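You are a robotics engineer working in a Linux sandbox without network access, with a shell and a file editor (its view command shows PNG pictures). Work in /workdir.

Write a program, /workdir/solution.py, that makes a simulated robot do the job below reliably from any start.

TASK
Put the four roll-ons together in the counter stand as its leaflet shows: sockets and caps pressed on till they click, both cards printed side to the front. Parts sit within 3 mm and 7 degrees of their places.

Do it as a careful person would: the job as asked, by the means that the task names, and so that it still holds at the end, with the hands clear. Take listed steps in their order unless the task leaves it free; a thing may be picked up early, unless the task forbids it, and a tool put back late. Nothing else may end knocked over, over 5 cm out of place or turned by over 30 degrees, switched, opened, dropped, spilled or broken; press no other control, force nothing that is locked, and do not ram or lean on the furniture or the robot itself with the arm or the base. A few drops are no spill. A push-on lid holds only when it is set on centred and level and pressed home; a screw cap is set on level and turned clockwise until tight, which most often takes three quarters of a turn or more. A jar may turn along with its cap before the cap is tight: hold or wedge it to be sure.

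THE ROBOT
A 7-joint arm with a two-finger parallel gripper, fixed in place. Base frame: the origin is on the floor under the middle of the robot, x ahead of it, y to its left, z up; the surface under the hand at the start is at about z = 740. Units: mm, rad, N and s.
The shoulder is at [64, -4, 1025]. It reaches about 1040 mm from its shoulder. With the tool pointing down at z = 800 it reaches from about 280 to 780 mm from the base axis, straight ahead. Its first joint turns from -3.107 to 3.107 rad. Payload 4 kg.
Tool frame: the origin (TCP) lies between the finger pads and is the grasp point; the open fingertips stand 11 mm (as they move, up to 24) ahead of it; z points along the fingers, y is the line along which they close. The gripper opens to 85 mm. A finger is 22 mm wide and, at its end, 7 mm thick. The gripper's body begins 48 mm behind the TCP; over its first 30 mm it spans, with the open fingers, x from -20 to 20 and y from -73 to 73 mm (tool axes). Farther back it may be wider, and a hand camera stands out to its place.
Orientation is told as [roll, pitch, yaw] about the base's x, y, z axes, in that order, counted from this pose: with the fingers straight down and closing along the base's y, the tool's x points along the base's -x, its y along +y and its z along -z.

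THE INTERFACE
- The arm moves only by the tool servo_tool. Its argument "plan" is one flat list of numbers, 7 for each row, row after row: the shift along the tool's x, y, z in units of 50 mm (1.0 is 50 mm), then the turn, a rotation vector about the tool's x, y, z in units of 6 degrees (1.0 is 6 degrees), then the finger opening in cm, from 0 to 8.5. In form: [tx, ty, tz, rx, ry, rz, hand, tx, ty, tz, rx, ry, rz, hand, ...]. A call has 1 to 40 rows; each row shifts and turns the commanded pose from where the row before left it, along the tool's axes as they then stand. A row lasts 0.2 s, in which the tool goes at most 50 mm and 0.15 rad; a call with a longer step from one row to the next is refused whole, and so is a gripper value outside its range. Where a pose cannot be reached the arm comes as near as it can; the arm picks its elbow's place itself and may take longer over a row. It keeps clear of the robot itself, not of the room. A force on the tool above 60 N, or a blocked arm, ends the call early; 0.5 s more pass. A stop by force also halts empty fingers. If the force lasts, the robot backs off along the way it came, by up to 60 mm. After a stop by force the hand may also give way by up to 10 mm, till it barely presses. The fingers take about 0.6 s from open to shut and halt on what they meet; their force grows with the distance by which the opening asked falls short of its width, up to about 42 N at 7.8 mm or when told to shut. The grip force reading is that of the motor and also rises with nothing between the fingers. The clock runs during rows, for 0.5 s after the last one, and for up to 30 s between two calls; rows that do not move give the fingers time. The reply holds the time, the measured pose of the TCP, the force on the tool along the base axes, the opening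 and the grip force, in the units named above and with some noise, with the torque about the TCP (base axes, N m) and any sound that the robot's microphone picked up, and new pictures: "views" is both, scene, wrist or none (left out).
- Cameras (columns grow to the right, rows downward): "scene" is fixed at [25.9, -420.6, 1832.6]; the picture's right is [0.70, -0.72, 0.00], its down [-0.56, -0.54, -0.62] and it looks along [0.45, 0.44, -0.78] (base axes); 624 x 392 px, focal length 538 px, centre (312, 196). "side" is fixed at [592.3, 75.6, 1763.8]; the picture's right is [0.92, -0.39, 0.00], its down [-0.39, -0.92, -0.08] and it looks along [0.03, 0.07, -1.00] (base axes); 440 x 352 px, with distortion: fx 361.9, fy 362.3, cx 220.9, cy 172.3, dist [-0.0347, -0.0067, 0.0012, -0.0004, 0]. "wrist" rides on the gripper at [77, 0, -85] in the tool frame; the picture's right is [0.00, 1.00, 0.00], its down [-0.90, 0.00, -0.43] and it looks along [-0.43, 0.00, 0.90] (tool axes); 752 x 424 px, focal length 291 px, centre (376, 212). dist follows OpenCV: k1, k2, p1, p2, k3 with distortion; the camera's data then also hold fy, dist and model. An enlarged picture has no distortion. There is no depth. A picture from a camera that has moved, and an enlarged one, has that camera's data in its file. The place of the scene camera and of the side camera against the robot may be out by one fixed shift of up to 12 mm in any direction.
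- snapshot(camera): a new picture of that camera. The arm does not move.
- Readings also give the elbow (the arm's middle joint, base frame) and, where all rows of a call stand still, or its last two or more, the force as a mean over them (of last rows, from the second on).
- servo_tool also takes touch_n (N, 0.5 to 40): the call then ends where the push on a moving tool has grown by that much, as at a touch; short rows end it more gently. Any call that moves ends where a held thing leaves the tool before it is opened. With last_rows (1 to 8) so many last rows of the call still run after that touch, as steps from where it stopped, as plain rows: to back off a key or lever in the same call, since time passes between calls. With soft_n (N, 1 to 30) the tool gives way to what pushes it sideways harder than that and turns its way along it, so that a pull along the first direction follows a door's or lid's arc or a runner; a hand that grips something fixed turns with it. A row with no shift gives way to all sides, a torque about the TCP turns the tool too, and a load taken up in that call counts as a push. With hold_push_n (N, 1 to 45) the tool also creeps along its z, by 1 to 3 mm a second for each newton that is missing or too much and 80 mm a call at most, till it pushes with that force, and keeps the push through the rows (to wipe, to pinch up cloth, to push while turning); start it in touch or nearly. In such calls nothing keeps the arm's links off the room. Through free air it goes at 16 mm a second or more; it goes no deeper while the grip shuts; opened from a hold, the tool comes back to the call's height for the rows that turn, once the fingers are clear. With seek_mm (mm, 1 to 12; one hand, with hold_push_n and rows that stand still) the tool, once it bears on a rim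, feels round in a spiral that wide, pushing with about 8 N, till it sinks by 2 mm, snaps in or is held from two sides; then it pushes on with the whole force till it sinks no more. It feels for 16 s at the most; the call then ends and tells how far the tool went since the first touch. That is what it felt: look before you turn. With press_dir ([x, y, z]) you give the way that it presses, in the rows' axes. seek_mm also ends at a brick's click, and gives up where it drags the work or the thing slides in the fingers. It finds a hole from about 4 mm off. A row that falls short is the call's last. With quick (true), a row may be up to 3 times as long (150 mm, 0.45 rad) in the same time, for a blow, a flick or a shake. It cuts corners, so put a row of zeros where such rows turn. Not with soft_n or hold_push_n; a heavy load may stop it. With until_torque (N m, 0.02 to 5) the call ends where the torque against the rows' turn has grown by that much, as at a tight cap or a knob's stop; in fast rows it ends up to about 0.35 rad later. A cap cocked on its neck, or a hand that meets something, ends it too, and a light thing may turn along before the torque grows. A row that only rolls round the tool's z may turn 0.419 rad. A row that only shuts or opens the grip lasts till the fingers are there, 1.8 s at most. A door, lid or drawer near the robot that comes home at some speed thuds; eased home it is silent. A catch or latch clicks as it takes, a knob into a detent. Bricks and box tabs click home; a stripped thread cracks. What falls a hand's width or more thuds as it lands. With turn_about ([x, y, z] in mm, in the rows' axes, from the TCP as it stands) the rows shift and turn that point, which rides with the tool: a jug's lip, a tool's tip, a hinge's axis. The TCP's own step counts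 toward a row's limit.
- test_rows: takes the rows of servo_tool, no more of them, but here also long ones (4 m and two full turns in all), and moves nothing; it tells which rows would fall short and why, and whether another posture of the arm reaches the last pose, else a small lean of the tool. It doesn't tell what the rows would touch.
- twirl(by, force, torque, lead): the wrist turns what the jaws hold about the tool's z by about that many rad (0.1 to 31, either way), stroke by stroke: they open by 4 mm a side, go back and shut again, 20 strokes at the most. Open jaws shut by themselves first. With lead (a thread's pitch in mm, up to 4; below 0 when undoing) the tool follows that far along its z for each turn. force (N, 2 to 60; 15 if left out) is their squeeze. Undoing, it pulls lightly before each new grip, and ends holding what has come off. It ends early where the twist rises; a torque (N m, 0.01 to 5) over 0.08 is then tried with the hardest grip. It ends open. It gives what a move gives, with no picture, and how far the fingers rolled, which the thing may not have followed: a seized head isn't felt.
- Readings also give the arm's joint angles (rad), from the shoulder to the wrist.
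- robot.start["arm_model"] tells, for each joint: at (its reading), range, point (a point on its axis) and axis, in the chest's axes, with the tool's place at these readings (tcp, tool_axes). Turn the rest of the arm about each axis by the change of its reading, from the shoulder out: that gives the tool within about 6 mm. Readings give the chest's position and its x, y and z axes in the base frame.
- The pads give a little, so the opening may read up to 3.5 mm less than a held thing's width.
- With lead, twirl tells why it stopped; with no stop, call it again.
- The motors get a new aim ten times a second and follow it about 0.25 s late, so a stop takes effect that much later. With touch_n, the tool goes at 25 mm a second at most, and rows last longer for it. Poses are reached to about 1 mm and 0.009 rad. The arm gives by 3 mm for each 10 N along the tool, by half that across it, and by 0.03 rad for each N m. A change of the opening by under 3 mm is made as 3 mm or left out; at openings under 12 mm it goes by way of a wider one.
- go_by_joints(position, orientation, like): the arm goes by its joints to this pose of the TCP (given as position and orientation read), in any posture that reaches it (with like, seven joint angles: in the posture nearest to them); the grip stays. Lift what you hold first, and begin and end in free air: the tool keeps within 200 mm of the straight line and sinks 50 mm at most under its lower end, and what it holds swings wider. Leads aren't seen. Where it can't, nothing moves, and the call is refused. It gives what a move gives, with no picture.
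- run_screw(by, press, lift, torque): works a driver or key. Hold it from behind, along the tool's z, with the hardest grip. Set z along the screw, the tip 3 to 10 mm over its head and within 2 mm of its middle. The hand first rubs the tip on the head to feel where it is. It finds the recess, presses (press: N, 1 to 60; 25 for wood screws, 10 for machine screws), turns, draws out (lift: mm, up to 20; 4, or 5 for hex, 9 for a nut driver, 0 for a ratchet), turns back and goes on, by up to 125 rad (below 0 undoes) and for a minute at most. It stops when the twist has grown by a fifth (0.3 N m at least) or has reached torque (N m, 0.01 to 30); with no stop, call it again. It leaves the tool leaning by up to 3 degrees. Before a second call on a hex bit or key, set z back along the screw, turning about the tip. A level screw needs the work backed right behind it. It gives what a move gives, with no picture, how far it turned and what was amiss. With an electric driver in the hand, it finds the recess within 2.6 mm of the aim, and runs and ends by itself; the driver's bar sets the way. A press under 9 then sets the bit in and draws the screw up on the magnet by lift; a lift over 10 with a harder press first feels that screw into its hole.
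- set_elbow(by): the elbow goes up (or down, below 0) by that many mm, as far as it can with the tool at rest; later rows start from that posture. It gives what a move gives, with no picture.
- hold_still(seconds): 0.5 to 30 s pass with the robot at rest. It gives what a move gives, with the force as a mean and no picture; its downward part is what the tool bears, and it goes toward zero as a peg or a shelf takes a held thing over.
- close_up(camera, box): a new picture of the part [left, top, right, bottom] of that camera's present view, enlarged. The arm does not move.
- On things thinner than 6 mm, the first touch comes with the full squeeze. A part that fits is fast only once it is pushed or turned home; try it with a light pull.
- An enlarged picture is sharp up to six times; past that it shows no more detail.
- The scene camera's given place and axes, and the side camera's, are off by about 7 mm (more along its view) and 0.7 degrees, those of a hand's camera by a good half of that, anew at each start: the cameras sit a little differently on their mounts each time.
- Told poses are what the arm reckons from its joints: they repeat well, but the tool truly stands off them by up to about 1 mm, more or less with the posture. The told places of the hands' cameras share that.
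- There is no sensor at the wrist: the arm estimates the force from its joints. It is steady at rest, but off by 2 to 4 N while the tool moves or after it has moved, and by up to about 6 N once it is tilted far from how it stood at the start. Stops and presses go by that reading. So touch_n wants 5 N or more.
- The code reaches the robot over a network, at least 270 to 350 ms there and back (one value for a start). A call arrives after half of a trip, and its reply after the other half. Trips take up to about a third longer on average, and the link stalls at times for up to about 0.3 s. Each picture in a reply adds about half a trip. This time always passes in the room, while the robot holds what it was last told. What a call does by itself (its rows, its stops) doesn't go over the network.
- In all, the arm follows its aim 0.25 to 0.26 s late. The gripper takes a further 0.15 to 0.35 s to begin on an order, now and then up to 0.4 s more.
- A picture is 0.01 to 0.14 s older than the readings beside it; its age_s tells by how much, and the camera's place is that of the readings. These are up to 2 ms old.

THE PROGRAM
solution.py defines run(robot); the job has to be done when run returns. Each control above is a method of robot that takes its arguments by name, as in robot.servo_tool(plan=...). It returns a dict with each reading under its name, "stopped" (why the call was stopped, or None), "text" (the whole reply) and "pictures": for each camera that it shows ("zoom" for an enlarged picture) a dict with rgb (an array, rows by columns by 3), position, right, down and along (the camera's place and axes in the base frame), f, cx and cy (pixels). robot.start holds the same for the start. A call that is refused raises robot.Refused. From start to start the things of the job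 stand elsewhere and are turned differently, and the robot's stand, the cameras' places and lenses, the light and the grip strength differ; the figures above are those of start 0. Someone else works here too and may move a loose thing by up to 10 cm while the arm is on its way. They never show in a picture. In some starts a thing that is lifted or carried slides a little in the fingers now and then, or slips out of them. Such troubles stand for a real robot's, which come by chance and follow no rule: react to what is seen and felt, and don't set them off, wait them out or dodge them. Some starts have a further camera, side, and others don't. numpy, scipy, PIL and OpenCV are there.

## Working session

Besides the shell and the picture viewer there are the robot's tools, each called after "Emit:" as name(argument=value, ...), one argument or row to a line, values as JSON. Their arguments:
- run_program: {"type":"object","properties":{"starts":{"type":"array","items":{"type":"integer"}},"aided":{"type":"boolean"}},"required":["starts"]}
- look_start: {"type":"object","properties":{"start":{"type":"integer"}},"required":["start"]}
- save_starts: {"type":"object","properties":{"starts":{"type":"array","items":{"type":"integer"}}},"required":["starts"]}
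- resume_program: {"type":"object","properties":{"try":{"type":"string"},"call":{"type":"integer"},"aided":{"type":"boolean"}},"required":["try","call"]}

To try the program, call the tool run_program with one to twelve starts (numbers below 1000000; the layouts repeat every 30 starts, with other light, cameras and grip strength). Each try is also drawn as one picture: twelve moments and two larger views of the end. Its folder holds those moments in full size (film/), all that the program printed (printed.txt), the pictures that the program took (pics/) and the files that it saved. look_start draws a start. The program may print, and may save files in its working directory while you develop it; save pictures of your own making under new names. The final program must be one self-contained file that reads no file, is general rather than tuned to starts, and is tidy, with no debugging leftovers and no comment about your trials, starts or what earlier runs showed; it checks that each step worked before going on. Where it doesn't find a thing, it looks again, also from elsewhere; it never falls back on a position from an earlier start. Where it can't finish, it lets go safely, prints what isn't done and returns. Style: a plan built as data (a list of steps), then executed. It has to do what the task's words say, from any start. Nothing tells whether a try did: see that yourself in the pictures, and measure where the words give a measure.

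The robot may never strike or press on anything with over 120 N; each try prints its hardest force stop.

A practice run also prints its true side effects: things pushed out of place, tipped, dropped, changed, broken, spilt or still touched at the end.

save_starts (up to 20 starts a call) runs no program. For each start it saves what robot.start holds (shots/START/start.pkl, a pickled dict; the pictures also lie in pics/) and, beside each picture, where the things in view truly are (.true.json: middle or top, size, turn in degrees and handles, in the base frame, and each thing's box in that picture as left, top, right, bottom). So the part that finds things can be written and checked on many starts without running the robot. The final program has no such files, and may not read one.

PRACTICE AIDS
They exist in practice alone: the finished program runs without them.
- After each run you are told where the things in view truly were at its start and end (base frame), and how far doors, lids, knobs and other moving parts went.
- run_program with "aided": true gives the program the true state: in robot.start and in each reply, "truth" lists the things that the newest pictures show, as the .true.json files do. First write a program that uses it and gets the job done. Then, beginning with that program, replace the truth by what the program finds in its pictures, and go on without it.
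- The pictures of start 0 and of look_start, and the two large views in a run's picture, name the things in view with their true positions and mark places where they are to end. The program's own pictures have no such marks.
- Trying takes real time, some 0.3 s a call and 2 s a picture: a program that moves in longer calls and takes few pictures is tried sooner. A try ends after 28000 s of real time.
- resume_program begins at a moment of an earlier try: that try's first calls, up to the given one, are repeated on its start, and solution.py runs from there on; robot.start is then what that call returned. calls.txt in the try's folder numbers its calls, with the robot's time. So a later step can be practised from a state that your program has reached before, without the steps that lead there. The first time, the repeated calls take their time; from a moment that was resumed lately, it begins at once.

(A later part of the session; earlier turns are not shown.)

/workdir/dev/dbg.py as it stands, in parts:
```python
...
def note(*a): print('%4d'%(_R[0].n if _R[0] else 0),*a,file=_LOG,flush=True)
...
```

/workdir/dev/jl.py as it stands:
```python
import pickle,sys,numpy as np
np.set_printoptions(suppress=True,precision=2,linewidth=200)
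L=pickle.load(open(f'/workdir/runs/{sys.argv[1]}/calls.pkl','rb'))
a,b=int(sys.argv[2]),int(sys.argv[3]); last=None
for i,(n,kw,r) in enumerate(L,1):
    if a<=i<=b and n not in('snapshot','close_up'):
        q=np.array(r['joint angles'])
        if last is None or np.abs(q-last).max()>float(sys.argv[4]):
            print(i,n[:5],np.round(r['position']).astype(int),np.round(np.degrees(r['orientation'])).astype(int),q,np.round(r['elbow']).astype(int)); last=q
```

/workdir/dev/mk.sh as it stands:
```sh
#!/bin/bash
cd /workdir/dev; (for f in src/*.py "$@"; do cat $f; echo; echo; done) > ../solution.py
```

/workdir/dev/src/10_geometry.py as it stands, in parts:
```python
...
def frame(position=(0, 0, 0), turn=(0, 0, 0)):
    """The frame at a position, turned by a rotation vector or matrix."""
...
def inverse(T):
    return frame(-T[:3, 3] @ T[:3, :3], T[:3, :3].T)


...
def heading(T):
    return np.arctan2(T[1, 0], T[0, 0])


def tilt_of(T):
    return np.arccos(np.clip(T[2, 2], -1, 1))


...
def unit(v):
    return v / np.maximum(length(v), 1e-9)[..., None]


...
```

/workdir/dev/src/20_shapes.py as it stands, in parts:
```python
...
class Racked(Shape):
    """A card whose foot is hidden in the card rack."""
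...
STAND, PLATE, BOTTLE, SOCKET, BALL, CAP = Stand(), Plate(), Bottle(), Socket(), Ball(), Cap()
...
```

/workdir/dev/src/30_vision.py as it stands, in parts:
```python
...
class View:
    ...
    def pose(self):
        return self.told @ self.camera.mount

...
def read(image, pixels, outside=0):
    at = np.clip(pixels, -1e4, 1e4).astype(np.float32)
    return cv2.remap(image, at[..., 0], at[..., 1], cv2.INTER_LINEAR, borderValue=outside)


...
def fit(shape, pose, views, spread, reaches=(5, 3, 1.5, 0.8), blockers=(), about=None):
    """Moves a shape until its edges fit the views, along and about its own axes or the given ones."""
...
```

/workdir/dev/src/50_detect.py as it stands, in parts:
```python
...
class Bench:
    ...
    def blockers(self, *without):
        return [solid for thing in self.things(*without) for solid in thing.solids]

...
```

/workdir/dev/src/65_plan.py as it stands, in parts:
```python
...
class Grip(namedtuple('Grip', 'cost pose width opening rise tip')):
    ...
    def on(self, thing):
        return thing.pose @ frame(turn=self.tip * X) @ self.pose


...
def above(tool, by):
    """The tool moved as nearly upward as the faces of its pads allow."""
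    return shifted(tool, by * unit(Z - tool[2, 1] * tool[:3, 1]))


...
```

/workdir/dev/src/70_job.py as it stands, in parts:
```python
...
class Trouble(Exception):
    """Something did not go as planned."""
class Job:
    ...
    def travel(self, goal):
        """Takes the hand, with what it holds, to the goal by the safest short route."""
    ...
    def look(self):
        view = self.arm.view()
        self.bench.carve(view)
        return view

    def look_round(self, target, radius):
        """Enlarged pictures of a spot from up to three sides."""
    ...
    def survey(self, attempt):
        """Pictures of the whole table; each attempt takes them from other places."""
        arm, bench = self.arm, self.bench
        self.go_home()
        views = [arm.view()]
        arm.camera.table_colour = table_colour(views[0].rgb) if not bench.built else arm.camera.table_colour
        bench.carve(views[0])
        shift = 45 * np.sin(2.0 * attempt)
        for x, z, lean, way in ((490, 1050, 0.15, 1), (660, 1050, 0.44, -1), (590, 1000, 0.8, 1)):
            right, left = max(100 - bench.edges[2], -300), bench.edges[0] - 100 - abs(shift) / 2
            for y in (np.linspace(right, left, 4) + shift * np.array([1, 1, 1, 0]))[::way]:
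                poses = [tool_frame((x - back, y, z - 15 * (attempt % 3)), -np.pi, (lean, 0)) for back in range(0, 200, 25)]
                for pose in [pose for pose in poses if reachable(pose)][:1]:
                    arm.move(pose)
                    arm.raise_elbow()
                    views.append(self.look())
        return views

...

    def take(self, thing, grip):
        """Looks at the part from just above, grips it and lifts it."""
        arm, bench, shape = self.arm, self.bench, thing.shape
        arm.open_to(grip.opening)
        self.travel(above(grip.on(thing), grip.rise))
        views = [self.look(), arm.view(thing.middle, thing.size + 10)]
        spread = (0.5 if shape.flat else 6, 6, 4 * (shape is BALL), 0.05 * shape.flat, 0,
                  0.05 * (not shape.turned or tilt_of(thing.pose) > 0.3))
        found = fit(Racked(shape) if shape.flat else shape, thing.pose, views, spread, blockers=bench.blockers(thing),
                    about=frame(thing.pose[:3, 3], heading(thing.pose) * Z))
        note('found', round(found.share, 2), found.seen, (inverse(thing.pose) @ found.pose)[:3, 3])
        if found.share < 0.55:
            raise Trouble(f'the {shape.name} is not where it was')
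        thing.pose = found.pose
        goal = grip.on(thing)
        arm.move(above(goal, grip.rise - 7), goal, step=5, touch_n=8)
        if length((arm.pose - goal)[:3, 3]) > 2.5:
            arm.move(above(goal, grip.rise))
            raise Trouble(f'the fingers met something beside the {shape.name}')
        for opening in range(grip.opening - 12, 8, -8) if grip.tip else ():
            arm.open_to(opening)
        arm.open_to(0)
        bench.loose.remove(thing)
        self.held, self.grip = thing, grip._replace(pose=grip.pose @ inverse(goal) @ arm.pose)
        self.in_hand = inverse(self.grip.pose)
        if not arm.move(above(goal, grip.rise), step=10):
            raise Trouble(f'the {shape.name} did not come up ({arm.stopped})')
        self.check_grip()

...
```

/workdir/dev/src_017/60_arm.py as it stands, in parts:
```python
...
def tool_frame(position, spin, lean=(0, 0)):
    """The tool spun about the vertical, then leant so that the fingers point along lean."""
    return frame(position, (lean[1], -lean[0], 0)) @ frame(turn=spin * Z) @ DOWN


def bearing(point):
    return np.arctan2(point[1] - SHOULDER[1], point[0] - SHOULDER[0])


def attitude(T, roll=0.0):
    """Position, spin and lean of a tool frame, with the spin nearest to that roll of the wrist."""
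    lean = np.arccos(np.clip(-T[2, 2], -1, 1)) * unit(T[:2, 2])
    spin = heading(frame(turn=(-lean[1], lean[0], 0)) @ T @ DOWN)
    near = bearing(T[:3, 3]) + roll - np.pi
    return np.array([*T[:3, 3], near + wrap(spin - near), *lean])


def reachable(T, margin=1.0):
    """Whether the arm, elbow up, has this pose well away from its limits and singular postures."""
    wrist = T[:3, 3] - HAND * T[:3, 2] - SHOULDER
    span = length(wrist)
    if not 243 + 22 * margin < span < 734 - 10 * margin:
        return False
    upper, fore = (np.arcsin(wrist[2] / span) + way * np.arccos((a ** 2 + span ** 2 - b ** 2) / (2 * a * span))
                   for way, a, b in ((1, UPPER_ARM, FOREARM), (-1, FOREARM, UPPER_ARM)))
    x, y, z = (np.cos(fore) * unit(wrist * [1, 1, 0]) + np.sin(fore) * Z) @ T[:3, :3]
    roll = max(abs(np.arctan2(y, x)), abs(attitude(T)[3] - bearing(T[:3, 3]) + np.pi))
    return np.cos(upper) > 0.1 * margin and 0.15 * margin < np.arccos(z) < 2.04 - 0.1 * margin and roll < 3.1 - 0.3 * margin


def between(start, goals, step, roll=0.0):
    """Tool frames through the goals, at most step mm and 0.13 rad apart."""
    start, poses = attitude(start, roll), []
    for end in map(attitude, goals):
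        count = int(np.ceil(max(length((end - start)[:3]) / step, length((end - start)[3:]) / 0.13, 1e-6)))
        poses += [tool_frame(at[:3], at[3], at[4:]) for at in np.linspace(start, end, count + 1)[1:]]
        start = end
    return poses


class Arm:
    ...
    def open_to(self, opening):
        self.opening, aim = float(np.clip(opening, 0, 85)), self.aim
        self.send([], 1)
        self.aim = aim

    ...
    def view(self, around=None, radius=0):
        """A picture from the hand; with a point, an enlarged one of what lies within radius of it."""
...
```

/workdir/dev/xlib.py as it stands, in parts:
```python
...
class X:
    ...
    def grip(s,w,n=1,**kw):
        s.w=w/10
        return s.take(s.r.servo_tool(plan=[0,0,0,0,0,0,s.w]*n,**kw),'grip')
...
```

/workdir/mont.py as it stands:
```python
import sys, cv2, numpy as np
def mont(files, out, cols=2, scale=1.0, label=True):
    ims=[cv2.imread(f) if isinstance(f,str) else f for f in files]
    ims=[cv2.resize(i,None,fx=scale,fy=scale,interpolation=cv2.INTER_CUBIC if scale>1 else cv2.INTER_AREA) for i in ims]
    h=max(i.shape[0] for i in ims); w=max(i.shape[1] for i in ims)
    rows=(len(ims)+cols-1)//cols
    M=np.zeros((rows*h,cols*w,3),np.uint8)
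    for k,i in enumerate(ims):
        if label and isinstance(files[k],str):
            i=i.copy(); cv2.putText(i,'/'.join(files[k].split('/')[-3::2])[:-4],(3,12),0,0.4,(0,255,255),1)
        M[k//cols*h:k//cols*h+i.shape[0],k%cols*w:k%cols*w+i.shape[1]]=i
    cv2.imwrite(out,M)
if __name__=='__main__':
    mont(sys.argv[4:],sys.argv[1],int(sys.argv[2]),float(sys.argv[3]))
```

```bash
cd /workdir; cat runs/019_start9/notes.txt | cut -c1-260 | sed -n 1,200p
```

```text
   0 ==== looking round 0
  30 travel 1.0 5 [616.  76. 900.] [-90.   0.  -0.]
  31    !! 55.0 [607.6, 185.0, 1051.4] 85.1 {'out of reach, approached as far as the arm can': 'row 13 (row 13: joint 7 at its end (1 is at the shoulder); short by 17.0 mm and 0.087 rad)'}
  32    !! 56.2 [606.7, 183.0, 1047.0] 85.1 {'out of reach, approached as far as the arm can': 'row 1 (row 1: joint 6, 7 at its end (1 is at the shoulder); short by 32.0 mm and 0.105 rad)'}
  32 TROUBLE the hand did not get where it was sent (None)
  32 ==== looking round 1
  63 travel 0.5 5 [616.  72. 900.] [-90.   0.  -0.]
  64    !! 122.5 [608.0, 168.7, 1010.5] 85.1 {'out of reach, approached as far as the arm can': 'row 12 (row 12: joint 7 at its end (1 is at the shoulder); short by 10.0 mm and 0.052 rad)'}
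  65    !! 123.5 [607.9, 169.2, 1010.5] 85.1 {'out of reach, approached as far as the arm can': 'row 1 (row 1: joint 7 at its end (1 is at the shoulder); short by 29.0 mm and 0.105 rad)'}
  65 TROUBLE the hand did not get where it was sent (None)
  65 ==== looking round 2
 100 travel 0.6 5 [616.  76. 900.] [-90.   0.  -0.]
 104 travel 0.0 3 [576.  76. 900.] [-180.    34.4   -0. ]
 107 travel 0.5 5 [616.  76. 900.] [-270.   -0.    0.]
 111 calibrate 0.41 4984
 111 calibrate 0.94 5067
 111 stock 19 [487.3 988.1 845.1] [('ba', 406, -250), ('ba', 561, -105), ('ba', 717, -82), ('ba', 724, 115), ('bo', 374, 267), ('bo', 387, 139), ('bo', 631, 332), ('bo', 657, 469), ('ca', 424, -195), ('ca', 579, -228), ('ca', 649, -207), ('ca', 712, -219), ('h
 111 ==== plate 0
 111 choose 6.7 [500.3  78.1 739. ] [-183.3   -0.     0. ] 16 0
 112 travel 0.0 5 [500.3  78.1 798.9] [-183.3   -0.     0. ]
 115 found 0.85 774 [0.2 0.2 0. ]
 119 grip 0.78 331 [ 0.5 -0.9 -0.4] [ 0.  -0.3  0.1]
 119 travel 0.0 5 [612.   70.8 814.5] [-179.6    0.     0. ]
 121 stand 0.82 227 [-0.1  0.1]
 122 grip 0.78 330 [ 0.4 -1.  -0.4] [-0.  -0.2  0. ]
 124 gap 0.2 [ 0.2 -0.7]
 127 seated 0.79 383 [ 0.6 -0.5  0.1] [0. 0. 0.]
 127 ==== bottle 2 0
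 127 choose 2.7 [387.2 139.  739. ] [-180.   -0.    0.] 37 0
 128 travel 0.0 5 [387.2 139.  838. ] [-180.   -0.    0.]
 131 found 0.85 346 [ 0.2 -0.5  0. ]
 135 grip 0.92 194 [ 0.7 -0.3 -0.6] [-0.1 -0.1 -0. ]
 135 travel 0.0 5 [613.   44.4 835.4] [-179.6    0.     0. ]
 137 stand 0.83 264 [ 0.2 -0. ]
 138 grip 0.88 194 [ 0.7 -0.3 -0.6] [-0.1 -0.  -0. ]
 140 gap 0.3 [-0.4  0. ]
 143 seated 0.88 176 [-0.3  0.3  0.1] [0. 0. 0.]
 143 ==== bottle 3 0
 143 choose 4.0 [373.7 267.4 739. ] [-240.     5.    -8.7] 37 0
 144 travel 0.0 5 [373.6 267.6 839.6] [-240.     5.    -8.7]
 148 found 0.81 252 [ 0.6 -1.4  0. ]
 152 grip 0.83 174 [ 0.5 -0.4 -0.4] [-0.1  0.2 -0. ]
 152 travel 0.0 5 [612.6  99.3 837.1] [-239.7    5.    -8.3]
 154 stand 0.99 147 [ 0.3 -0.1]
 155 grip 0.82 174 [ 0.4 -0.4 -0.3] [-0.1  0.4 -0. ]
 157 gap 0.1 [-0.8 -0.5]
 160 seated 0.8 143 [-0.8  0.2  0.1] [ 0.  0. -0.]
 160 ==== bottle 1 0
 160 choose 4.0 [630.8 332.2 739. ] [-300.     5.     8.7] 37 0
 161 travel 0.0 5 [630.6 331.9 839.6] [-300.     5.     8.7]
 164 found 0.85 382 [ 0.5 -0.3  0. ]
 168 grip 0.87 204 [-0.2 -0.4  0. ] [-0.2  0.3  0. ]
 168 travel 1.0 5 [613.8 -10.4 838.3] [-299.6    5.1    9.1]
 170 stand 0.92 182 [-0.2 -0. ]
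 171 grip 0.93 204 [-0.1 -0.4 -0.2] [-0.2  0.2  0. ]
 173 gap 0.5 [ 0.5 -0.4]
 176 seated 0.87 193 [ 0.5 -0.4  0.1] [0. 0. 0.]
 176 ==== bottle 4 0
 176 choose 10.5 [657.  468.8 739. ] [-270.    0.   20.] 30 0
 177 travel 5.1 4 [657.  464.3 850.5] [-270.    0.   20.]
 180 found 0.0 0 [0. 0. 0.]
 180 TROUBLE the bottle is not where it was
 180 ==== bottle 4 1
 181 travel 0.0 3 [ 550.   40. 1060.] [-180.    20.6   -0. ]
 210 follow 0.9 3034 [ 0.1 -0.1]
 210 stock 15 [487.  988.9 773.6] [('ba', 406, -250), ('ba', 561, -105), ('ba', 717, -83), ('ba', 724, 115), ('bo', 657, 469), ('ca', 424, -195), ('ca', 579, -228), ('ca', 649, -207), ('ca', 712, -219), ('he', 642, 402), ('so', 510, 257), ('so', 552, 325), ('s
 210 choose 10.7 [657.1 468.7 739. ] [-270.    0.   20.] 30 0
 211 travel 3.5 4 [657.1 464.2 850.5] [-270.    0.   20.]
 215 found 0.0 0 [0. 0. 0.]
 215 TROUBLE the bottle is not where it was
 215 ==== bottle 4 2
 216    !! 482.4 [658.2, 462.3, 880.8] 46.0 {'out of reach, approached as far as the arm can': 'row 32 (row 32: joint 5, 7 at its end (1 is at the shoulder); short by 1.0 mm and 0.07 rad)'}
 217    !! 483.4 [658.3, 462.3, 880.8] 46.0 {'out of reach, approached as far as the arm can': 'row 1 (row 1: joint 5, 7 at its end (1 is at the shoulder); short by 1.0 mm and 0.122 rad)'}
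 218    !! 484.4 [658.3, 462.3, 880.8] 46.0 {'out of reach, approached as far as the arm can': 'row 1 (row 1: joint 5, 7 at its end (1 is at the shoulder); short by 1.0 mm and 0.122 rad)'}
 218 travel 5.8 3 [ 550.   40. 1060.] [-180.    20.6   -0. ]
 219    !! 488.0 [612.6, 260.6, 1055.6] 46.4 {'out of reach, approached as far as the arm can': 'row 8 (row 8: joint 5, 7 at its end (1 is at the shoulder); short by 27.0 mm and 0.087 rad)'}
 254 follow 0.87 3034 [-0.2 -0.1]
 254 stock 15 [487.4 987.9 845.4] [('ba', 406, -250), ('ba', 561, -105), ('ba', 717, -83), ('ba', 724, 115), ('bo', 657, 469), ('ca', 424, -195), ('ca', 579, -228), ('ca', 649, -207), ('ca', 712, -219), ('he', 641, 403), ('so', 511, 257), ('so', 552, 325), ('s
 254 choose 8.8 [656.9 468.8 739. ] [-270.    0.   25.] 30 0
 255 travel 0.2 5 [656.9 462.9 850.6] [-270.    0.   25.]
 259 found 0.0 0 [0. 0. 0.]
 259 TROUBLE the bottle is not where it was
 259 ==== bottle 4 3
 260    !! 611.2 [657.8, 463.2, 878.5] 46.4 {'out of reach, approached as far as the arm can': 'row 33 (row 33: joint 5, 7 at its end (1 is at the shoulder); short by 1.0 mm and 0.122 rad)'}
 261    !! 612.2 [657.8, 463.1, 878.4] 46.4 {'out of reach, approached as far as the arm can': 'row 1 (row 1: joint 5, 7 at its end (1 is at the shoulder); short by 1.0 mm and 0.122 rad)'}
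 262    !! 613.2 [657.8, 463.1, 878.4] 46.4 {'out of reach, approached as far as the arm can': 'row 1 (row 1: joint 5, 7 at its end (1 is at the shoulder); short by 1.0 mm and 0.122 rad)'}
 262 travel 1.3 3 [ 550.   40. 1060.] [-180.    20.6   -0. ]
 263    !! 616.2 [616.6, 251.1, 1051.8] 46.4 {'out of reach, approached as far as the arm can': 'row 8 (row 8: joint 5, 7 at its end (1 is at the shoulder); short by 25.0 mm and 0.087 rad)'}
 298 follow 0.91 3394 [0. 0.]
 298 stock 15 [487.6 988.6 825.2] [('ba', 405, -250), ('ba', 561, -105), ('ba', 717, -83), ('ba', 724, 115), ('bo', 657, 469), ('ca', 424, -195), ('ca', 579, -228), ('ca', 649, -207), ('ca', 712, -219), ('he', 642, 403), ('so', 511, 257), ('so', 552, 326), ('s
 298 choose 8.9 [657.  469.1 739. ] [-270.    0.   25.] 30 0
 299 travel 0.0 3 [657.  463.2 850.6] [-270.    0.   25.]
 303 found 0.0 0 [0. 0. 0.]
 303 TROUBLE the bottle is not where it was
 303 ==== bottle 4 4
 304    !! 733.6 [658.1, 463.3, 879.4] 46.4 {'out of reach, approached as far as the arm can': 'row 33 (row 33: joint 5, 7 at its end (1 is at the shoulder); short by 1.0 mm and 0.122 rad)'}
 305    !! 734.6 [658.1, 463.0, 878.9] 46.4 {'out of reach, approached as far as the arm can': 'row 1 (row 1: joint 5, 7 at its end (1 is at the shoulder); short by 1.0 mm and 0.122 rad)'}
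 306    !! 735.7 [658.1, 463.1, 879.0] 46.4 {'out of reach, approached as far as the arm can': 'row 1 (row 1: joint 5, 7 at its end (1 is at the shoulder); short by 1.0 mm and 0.122 rad)'}
 306 travel 1.3 3 [ 550.   40. 1060.] [-180.    20.6   -0. ]
 307    !! 738.8 [615.8, 244.1, 1051.4] 46.4 {'out of reach, approached as far as the arm can': 'row 8 (row 8: joint 5, 7 at its end (1 is at the shoulder); short by 18.0 mm and 0.07 rad)'}
 340 follow 0.92 3038 [0.2 0.1]
 340 stock 15 [487.4 988.5 770.7] [('ba', 406, -250), ('ba', 561, -105), ('ba', 718, -82), ('ba', 724, 115), ('bo', 657, 469), ('ca', 424, -195), ('ca', 579, -228), ('ca', 649, -207), ('ca', 712, -219), ('he', 642, 404), ('so', 511, 257), ('so', 552, 325), ('s
 340 choose 8.9 [657.  468.9 739. ] [-270.    0.   25.] 30 0
 341 travel 0.5 3 [657.  463.  850.6] [-270.    0.   25.]
 345 found 0.0 0 [0. 0. 0.]
 345 TROUBLE the bottle is not where it was
 346    !! 859.5 [658.7, 463.6, 879.7] 46.4 {'out of reach, approached as far as the arm can': 'row 33 (row 33: joint 5, 7 at its end (1 is at the shoulder); short by 1.0 mm and 0.122 rad)'}
 347    !! 860.5 [658.3, 463.5, 878.8] 46.4 {'out of reach, approached as far as the arm can': 'row 1 (row 1: joint 5, 7 at its end (1 is at the shoulder); short by 1.0 mm and 0.122 rad)'}
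 348    !! 861.6 [658.3, 463.5, 878.9] 46.4 {'out of reach, approached as far as the arm can': 'row 1 (row 1: joint 5, 7 at its end (1 is at the shoulder); short by 1.0 mm and 0.122 rad)'}
 348 travel 1.3 3 [ 550.   40. 1060.] [-180.    20.6   -0. ]
 349    !! 865.3 [618.1, 253.6, 1051.8] 46.4 {'out of reach, approached as far as the arm can': 'row 8 (row 8: joint 5, 7 at its end (1 is at the shoulder); short by 26.0 mm and 0.087 rad)'}
 352 end, real 865 cpu 179
```

```bash
cd /workdir/dev; python3 jl.py 019_start9 160 225 0.05; cut -c1-200 ../runs/019_start4/notes.txt | sed -n 14,400p | grep -v "^ *[0-9]* travel 0\.[0-9] " | grep -v " stand 0\.[6-9]" | grep -v "grip 0\.[7-9]"
```

```text
161 servo [612  98 856] [  0   9 120] [ 0.36  0.74  0.17  1.42  0.05  0.94 -1.3 ] [ 329   95 1334]
162 servo [631 332 840] [  0 -10  60] [ 0.62  0.92  0.3   1.12 -0.39  1.01 -2.35] [ 337  190 1279]
165 servo [631 332 786] [  0 -10  60] [ 0.61  0.99  0.28  1.16 -0.42  0.9  -2.33] [ 351  198 1255]
167 servo [631 332 840] [  0 -10  60] [ 0.61  0.92  0.3   1.12 -0.4   1.01 -2.35] [ 338  189 1279]
169 servo [614 -10 838] [  0 -10  61] [ 0.02  0.74  0.24  1.5  -0.43  0.89 -1.67] [ 346    1 1334]
173 servo [614 -11 803] [  0 -10  61] [ 0.01  0.8   0.22  1.53 -0.46  0.82 -1.63] [ 362   -2 1318]
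175 servo [615 -11 857] [  0 -10  61] [ 0.03  0.72  0.25  1.48 -0.42  0.94 -1.68] [ 338    3 1341]
178 servo [656 464 852] [  0 -20  90] [ 0.56  1.16  0.11  0.57 -0.42  1.26 -2.  ] [ 389  202 1192]
181 servo [656 464 897] [  0 -20  90] [ 0.56  1.14  0.12  0.48 -0.42  1.37 -2.04] [ 386  199 1201]
182 servo [ 550   39 1059] [  0  21 180] [ 0.08  0.19 -0.02  1.66  0.05  0.93 -0.12] [ 141    1 1438]
186 servo [ 490 -260 1034] [   0    8 -180] [-0.5   0.39  0.15  1.43 -0.15  1.22  0.68] [ 197  -81 1414]
188 servo [ 490  -37 1035] [   0    9 -180] [-0.07  0.21  0.03  1.67 -0.03  1.11  0.12] [ 146  -12 1437]
190 servo [ 490  185 1035] [   0    8 -180] [ 0.36  0.3  -0.11  1.54  0.11  1.17 -0.5 ] [ 179   40 1427]
192 servo [ 489  366 1035] [   0    8 -180] [ 0.69  0.56 -0.13  1.16  0.18  1.33 -0.83] [ 234  136 1383]
194 servo [ 660  366 1035] [  0  25 180] [ 0.63  0.73 -0.07  0.91  0.34  1.16 -0.76] [ 290  162 1338]
196 servo [ 660  185 1036] [  0  25 180] [ 0.32  0.5  -0.1   1.33  0.27  0.92 -0.52] [ 251   57 1395]
198 servo [ 660  -37 1036] [  0  25 180] [-0.19  0.42 -0.17  1.46  0.06  0.82  0.02] [ 227  -38 1409]
200 servo [ 659 -259 1036] [  0  25 180] [-0.64  0.58 -0.24  1.2  -0.07  0.97  0.49] [ 241 -143 1377]
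202 servo [ 590 -259  985] [  0  46 180] [-1.24  0.54 -0.77  1.87 -0.46  0.23  1.08] [ 122 -203 1388]
203 set_e [ 590 -259  985] [  0  46 180] [-1.03  0.46 -0.45  1.88 -0.98  0.34  1.54] [ 149 -159 1404]
205 servo [591 185 984] [   0   46 -180] [-0.16  0.53 -0.98  2.   -1.51 -0.83  1.3 ] [ 264  -42 1391]
206 set_e [591 185 984] [   0   46 -180] [ 0.13  0.39 -0.53  2.01 -1.61 -0.58  1.3 ] [ 217   15 1415]
208 servo [590 366 985] [   0   46 -180] [ 0.51  0.63 -0.57  1.62 -1.78 -0.94  1.36] [ 278  115 1366]
209 set_e [590 366 985] [   0   46 -180] [ 0.78  0.56 -0.13  1.63 -2.   -0.73  1.46] [ 222  154 1381]
212 servo [658 465 851] [  0 -20  90] [ 0.36  1.26 -0.86  0.56 -2.59 -1.25  0.84] [ 436  134 1158]
213 set_e [658 465 852] [  0 -20  90] [ 0.41  1.22 -0.6   0.56 -2.86 -1.23  0.92] [ 424  149 1175]
216 servo [658 462 881] [ -16   13 -143] [ 0.45  1.17 -0.41  0.51 -3.05 -1.29 -3.05] [ 411  162 1192]
219 servo [ 613  261 1056] [ -12   12 -149] [ 0.08  0.67 -0.51  0.99 -3.06 -1.35 -3.06] [ 319   15 1356]
220 servo [ 557   66 1059] [-13  14 142] [-0.67  0.91 -1.81  1.58 -1.98 -1.56  1.48] [ 308 -214 1289]
221 servo [ 551   40 1060] [   0   21 -180] [-0.71  0.97 -1.92  1.64 -1.89 -1.65  2.08] [ 312 -234 1267]
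222 set_e [ 551   41 1060] [   0   21 -180] [-0.41  0.26 -0.66  1.64 -2.86 -0.96  2.82] [ 152  -48 1433]
 112 calibrate 0.43 5194
 112 calibrate 0.95 5333
 112 stock 19 [487.5 991.5 853.8] [('ba', 424, 29), ('ba', 469, -322), ('ba', 498, -24), ('ba', 729, -104), ('bo', 413, 360), ('bo', 501, 340), ('bo', 716, 191), ('bo', 722, -20), ('ca', 421, -140), (
 112 ==== plate 0
 112 choose 7.1 [377.  128.9 740.5] [-104.   -0.   -0.] 16 0
 117 found 0.84 780 [ 0.1 -0.5  0. ]
 126 gap -0.3 [-0.1 -0.6]
 129 seated 0.82 384 [-0.1 -0.9 -0.3] [ 0.  0. -0.]
 129 ==== bottle 2 0
 129 choose 3.3 [716.2 190.8 740.5] [-30.    4.3  -2.5] 37 0
 134 found 0.86 382 [0.  0.2 0. ]
 143 gap 0.0 [-0.   0.1]
 146 seated 0.94 191 [ 0.2 -0.1  0.1] [ 0.  0. -0.]
 146 ==== bottle 3 0
 146 choose 4.2 [722.  -20.2 740.5] [-30.    8.7  -5. ] 37 0
 150 found 0.86 394 [0.1 0.2 0. ]
 154 travel 1.0 5 [615.7  96.7 839.4] [-59.8   4.9  -8.4]
 159 gap -0.2 [0.3 0. ]
 162 seated 0.92 197 [0.5 0.2 0.1] [ 0.  0. -0.]
 162 ==== bottle 1 0
 162 choose 4.1 [501.3 339.5 740.5] [-300.     5.     8.7] 37 0
 167 found 0.9 394 [ 0.5 -0.5  0. ]
 176 gap -0.2 [-0.6  0.2]
 179 seated 0.91 196 [-0.2 -0.1 -0. ] [0. 0. 0.]
 179 ==== bottle 4 0
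 179 choose 4.1 [412.5 360.  740.5] [-240.     5.    -8.7] 37 0
 183 found 0.83 300 [0.7 0.2 0. ]
 192 gap 0.0 [-0.1  0.5]
 195 seated 0.9 154 [ 0.2  0.4 -0. ] [ 0.  0. -0.]
 195 ==== socket 2 0
 195 choose 0.0 [566.  317.6 740.5] [-135.   -0.   -0.] 30.5 0
 200 found 0.95 358 [0.6 0.2 0. ]
 207 grip 0.66 159 [-0.3 -0.3  0.4] [-0.2 -0.1  0. ]
 209 gap 0.9 [-0.3 -0.1]
 210 press 28 ['snap'] -2.2
 214 seated 0.97 177 [-1.5  1.6 -0. ] [ 0.  0. -0.]
 214 ==== socket 3 0
 214 choose 0.0 [499.5 284.2 740.5] [-120.   -0.   -0.] 30.5 0
 219 found 0.95 356 [ 0.3 -0.1  0. ]
 228 gap 0.7 [-0.5  0.5]
 229 press 28 ['snap'] -2.0
 233 seated 0.95 178 [0.3 1.  0. ] [ 0.  0. -0.]
 233 ==== socket 1 0
 233 choose 0.0 [691.3 293.2 740.5] [-45.   0.  -0.] 30.5 0
 237 found 0.87 358 [0.2 0.3 0. ]
 241 grip 0.63 159 [0.1 0.1 0.6] [ 0.  -0.3  0. ]
 245 grip 0.65 158 [0.2 0.1 0.3] [ 0.1 -0.1  0. ]
 247 gap 0.8 [ 0.5 -0.1]
 248 press 28 ['snap'] -2.4
 252 seated 0.87 179 [-1.3  0.7 -0.1] [0. 0. 0.]
 252 ==== socket 4 0
 252 choose 0.0 [638.4 303.9 740.5] [-300.    0.    0.] 30.5 0
 258 found 0.85 356 [0.2 0.3 0. ]
 262 grip 0.59 158 [-0.3  0.1  0.3] [-0.  -0.1  0. ]
 265 stand 1.0 140 [-0.3  0.1]
 266 grip 0.63 158 [-0.2  0.   0.1] [-0. -0. -0.]
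 268 gap 0.9 [-0.2 -0.1]
 269 press 28 ['snap'] -2.2
 273 seated 0.8 179 [-0.9  0.6 -0.1] [0. 0. 0.]
 273 ==== ball 2 0
 273 choose 0.0 [423.5  28.5 740.6] [-270.    0.    0.] 25 0
 277 found 1.0 156 [ 0.1 -0.  -0.4]
 281 grip 0.65 69 [-0.3 -0.   0. ] [ 0. -0. -0.]
 284 grip 0.54 70 [-0.3 -0.   0. ] [ 0. -0. -0.]
 286 gap 6.6 [0.1 0.2]
 289 seated 0.46 78 [ 0.4  1.9 -1.4] [ 0.  0. -0.]
 289 ==== ball 3 0
 289 choose 0.0 [ 468.6 -322.   740.6] [-315.    0.    0.] 25 0
 294 found 1.0 156 [ 0.6  0.1 -0.4]
 298 grip 0.56 71 [0.2 0.3 0.1] [-0.  0. -0.]
 304 gap 6.4 [0.3 0.1]
 307 seated 0.49 78 [ 0.8  1.6 -1. ] [ 0.  0. -0.]
 307 ==== ball 1 0
 307 choose 0.0 [497.6 -23.8 740.7] [-90.  -0.  -0.] 25 0
 312 found 1.0 156 [ 0.2  0.3 -0.1]
 316 grip 0.49 72 [0.2 0.3 0.1] [-0.  0. -0.]
 320 grip 0.54 68 [-0.2  0.1  0.5] [-0. -0. -0.]
 322 gap 6.0 [-0.2  0.6]
 325 seated 0.65 78 [-0.3 -0.4 -0.3] [ 0.  0. -0.]
 325 ==== ball 4 0
 325 choose 0.9 [ 729.5 -103.7  747.2] [-345.     4.8    1.3] 25 0
 331 found 1.0 156 [0.2 0.1 0.3]
 335 grip 0.47 68 [0.2 0.2 0.3] [-0.  0.  0.]
 338 grip 0.62 68 [0.1 0.2 0.4] [-0.  0.  0.]
 340 gap 5.9 [ 0.1 -0.1]
 343 seated 0.29 78 [ 1.2  0.5 -0.6] [ 0.  0. -0.]
 343 ==== cap 2 0
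 343 choose 0.0 [ 508.3 -179.2  740.5] [-270.    0.    0.] 36.5 0
 347 found 1.0 292 [ 0.3 -1.2  0. ]
 354 grip 0.63 148 [-0.9  0.8  1.4] [ 0.  -0.4  0. ]
 357 gap -0.6 [0.8 0.3]
 358 press 20 ['snap'] -1.6
 362 seated 0.95 146 [ 1.8 -0.3  0.3] [ 0.  0. -0.]
 362 ==== cap 3 0
 362 choose 0.0 [ 420.7 -140.3  740.5] [-105.   -0.   -0.] 36.5 0
 367 found 0.97 292 [0.2 0.5 0. ]
 375 grip 0.68 148 [-0.3  0.5  0.9] [-0.  -0.4  0. ]
 377 gap 0.1 [-0.1 -0.2]
 378 press 20 ['snap'] -1.3
 382 seated 0.88 147 [0.2 0.9 0.3] [0. 0. 0.]
 382 ==== cap 1 0
 382 choose 0.0 [ 628.2 -206.8  740.5] [-60.   0.  -0.] 36.5 0
 386 found 0.98 294 [0.2 0.7 0. ]
 393 grip 0.68 148 [-0.6 -0.4  1.3] [ 0.2 -0.4  0. ]
 396 gap -1.5 [ 0.5 -0.5]
 399 seated 0.95 147 [0.6 0.3 0. ] [ 0.  0. -0.]
 399 ==== cap 4 0
 399 choose 0.0 [ 696.  -217.7  740.5] [-105.   -0.   -0.] 36.5 0
 403 found 0.99 293 [1.1 0.5 0. ]
 410 grip 0.64 146 [-0.2  0.8  1.3] [ 0.3 -0.4 -0. ]
 412 gap -0.2 [-0.2 -0.3]
 413 press 20 ['snap'] -3.8
 417 seated 0.89 146 [0.8 0.8 0.4] [0. 0. 0.]
 417 ==== header card 0
 423 travel 2.8 5 [514.4 393.6 927.5] [-146.3   39.8   26.6]
 426 card 0.82 388 [-0.4  0.3 -1.3] [738.  450.4 747.2] [-2.5  0.2 -1. ]
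 426 print 0.3 0.97 0.256
 426 print 0.73 1.0 0.191
 427 choose 10.4 [738.  450.4 747.2] [-182.7   15.2   11.9] 3 15
 431 found 0.88 272 [0.5 0.2 0. ]
 443 travel 2.4 4 [660.   71.9 918.3] [-270.1    0.   -15.8]
 448 gap 3.7 [1. 1.]
 453 seated 0.89 111 [0.3 0.3 0.9] [ 0.2 -0.   0.3]
 453 top -0.1 0.0
 453 ==== ticket 0
 461 card 0.98 341 [ 0.   1.  -0.4] [604.4 452.  748. ] [ -0.1   7.6 178.7]
 461 print -0.48 1.0 0.279
 461 print -0.38 1.0 0.264
 462 choose 25.1 [604.4 452.  748. ] [-1.1  0.4 16.1] 3 21
 467 found 0.8 226 [ 0.2 -0.6 -0.1]
 481 gap -0.8 [-0.5  0.4]
 486 seated 1.0 100 [-0.6  0.5  0.7] [-0.8  0.   0.1]
 486 top 1.1 1.2
 488 end, real 1086 cpu 81
```

```bash
cd /workdir/dev; python3 - <<'E'
s=open('src/60_arm.py').read()
old=s[s.index("    x, y, z = (np.cos(fore)"):s.index("def between")]
new='''    out = unit(wrist * [1, 1, 0])
    x, y, z = (np.cos(fore) * out + np.sin(fore) * Z) @ T[:3, :3]
    bend = (np.sin(fore) * out - np.cos(fore) * Z) @ T[:3, 2]
    roll = max(abs(np.arctan2(y, x)), abs(attitude(T)[3] - bearing(T[:3, 3]) + np.pi))
    return np.cos(upper) > 0.1 * margin and bend > 0.22 * margin and np.arccos(z) < 2.04 - 0.1 * margin and roll < 3.1 - 0.3 * margin


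'''
s=s.replace(old,new); open('src/60_arm.py','w').write(s)
E
cat > t18.py <<'E'
from core import *
for z in (950,1000,1050):
  for lean in (0.15,0.44,0.6,0.7,0.8):
    for y in (-300,0,150,400):
        print(z,lean,y,[x for x in range(400,900,25) if reachable(tool_frame((x,y,z),-np.pi,(lean,0)))][::1][:1],[x for x in range(400,900,25) if reachable(tool_frame((x,y,z),-np.pi,(lean,0)))][-1:],end=' | ')
    print()
E
python3 t18.py
```

```text
950 0.15 -300 [400] [700] | 950 0.15 0 [425] [775] | 950 0.15 150 [400] [775] | 950 0.15 400 [400] [650] | 
950 0.44 -300 [400] [800] | 950 0.44 0 [475] [875] | 950 0.44 150 [425] [850] | 950 0.44 400 [400] [750] | 
950 0.6 -300 [400] [850] | 950 0.6 0 [625] [875] | 950 0.6 150 [550] [875] | 950 0.6 400 [400] [800] | 
950 0.7 -300 [400] [875] | 950 0.7 0 [750] [875] | 950 0.7 150 [725] [875] | 950 0.7 400 [400] [825] | 
950 0.8 -300 [725] [875] | 950 0.8 0 [850] [875] | 950 0.8 150 [825] [875] | 950 0.8 400 [400] [850] | 
1000 0.15 -300 [400] [700] | 1000 0.15 0 [450] [750] | 1000 0.15 150 [400] [750] | 1000 0.15 400 [400] [625] | 
1000 0.44 -300 [400] [775] | 1000 0.44 0 [525] [850] | 1000 0.44 150 [475] [850] | 1000 0.44 400 [400] [725] | 
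1000 0.6 -300 [400] [850] | 1000 0.6 0 [550] [875] | 1000 0.6 150 [500] [875] | 1000 0.6 400 [400] [775] | 
1000 0.7 -300 [400] [875] | 1000 0.7 0 [650] [875] | 1000 0.7 150 [550] [875] | 1000 0.7 400 [400] [800] | 
1000 0.8 -300 [400] [875] | 1000 0.8 0 [800] [875] | 1000 0.8 150 [750] [875] | 1000 0.8 400 [400] [850] | 
1050 0.15 -300 [400] [675] | 1050 0.15 0 [475] [750] | 1050 0.15 150 [425] [725] | 1050 0.15 400 [400] [600] | 
1050 0.44 -300 [400] [775] | 1050 0.44 0 [550] [825] | 1050 0.44 150 [500] [825] | 1050 0.44 400 [400] [700] | 
1050 0.6 -300 [400] [825] | 1050 0.6 0 [575] [875] | 1050 0.6 150 [525] [875] | 1050 0.6 400 [400] [750] | 
1050 0.7 -300 [400] [850] | 1050 0.7 0 [575] [875] | 1050 0.7 150 [550] [875] | 1050 0.7 400 [400] [800] | 
1050 0.8 -300 [400] [875] | 1050 0.8 0 [675] [875] | 1050 0.8 150 [550] [875] | 1050 0.8 400 [400] [825] | 
```

```bash
cd /workdir/dev; python3 - <<'E'
s=open('src/70_job.py').read()
s=s.replace("(590, 1000, 0.8, 1)","(760, 1010, 0.65, 1)")
old=s[s.index("    def take(self, thing, grip):"):s.index("        goal = grip.on(thing)\n")]
new='''    def locate(self, thing, views):
        """Measures a loose part where it is thought to be."""
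        shape = thing.shape
        spread = (0.5 if shape.flat else 6, 6, 4 * (shape is BALL), 0.05 * shape.flat, 0,
                  0.05 * (not shape.turned or tilt_of(thing.pose) > 0.3))
        found = fit(Racked(shape) if shape.flat else shape, thing.pose, views, spread, blockers=self.bench.blockers(thing),
                    about=frame(thing.pose[:3, 3], heading(thing.pose) * Z))
        note('found', round(found.share, 2), found.seen, (inverse(thing.pose) @ found.pose)[:3, 3])
        return found

    def take(self, thing, grip):
        """Looks at the part from just above, or else from round about; then grips it and lifts it."""
        arm, bench, shape = self.arm, self.bench, thing.shape
        arm.open_to(grip.opening)
        self.travel(above(grip.on(thing), grip.rise))
        found = self.locate(thing, [self.look(), arm.view(thing.middle, thing.size + 10)])
        if found.seen < 60:
            found = self.locate(thing, self.look_round(thing.middle, thing.size + 25))
            arm.open_to(grip.opening)
            self.travel(above(grip.on(thing), grip.rise))
        if found.share < 0.55:
            raise Trouble(f'the {shape.name} is not where it was')
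        thing.pose = found.pose
'''
s=s.replace(old,new); open('src/70_job.py','w').write(s)
E
./mk.sh dbg.py
```

```text
(no output)
```

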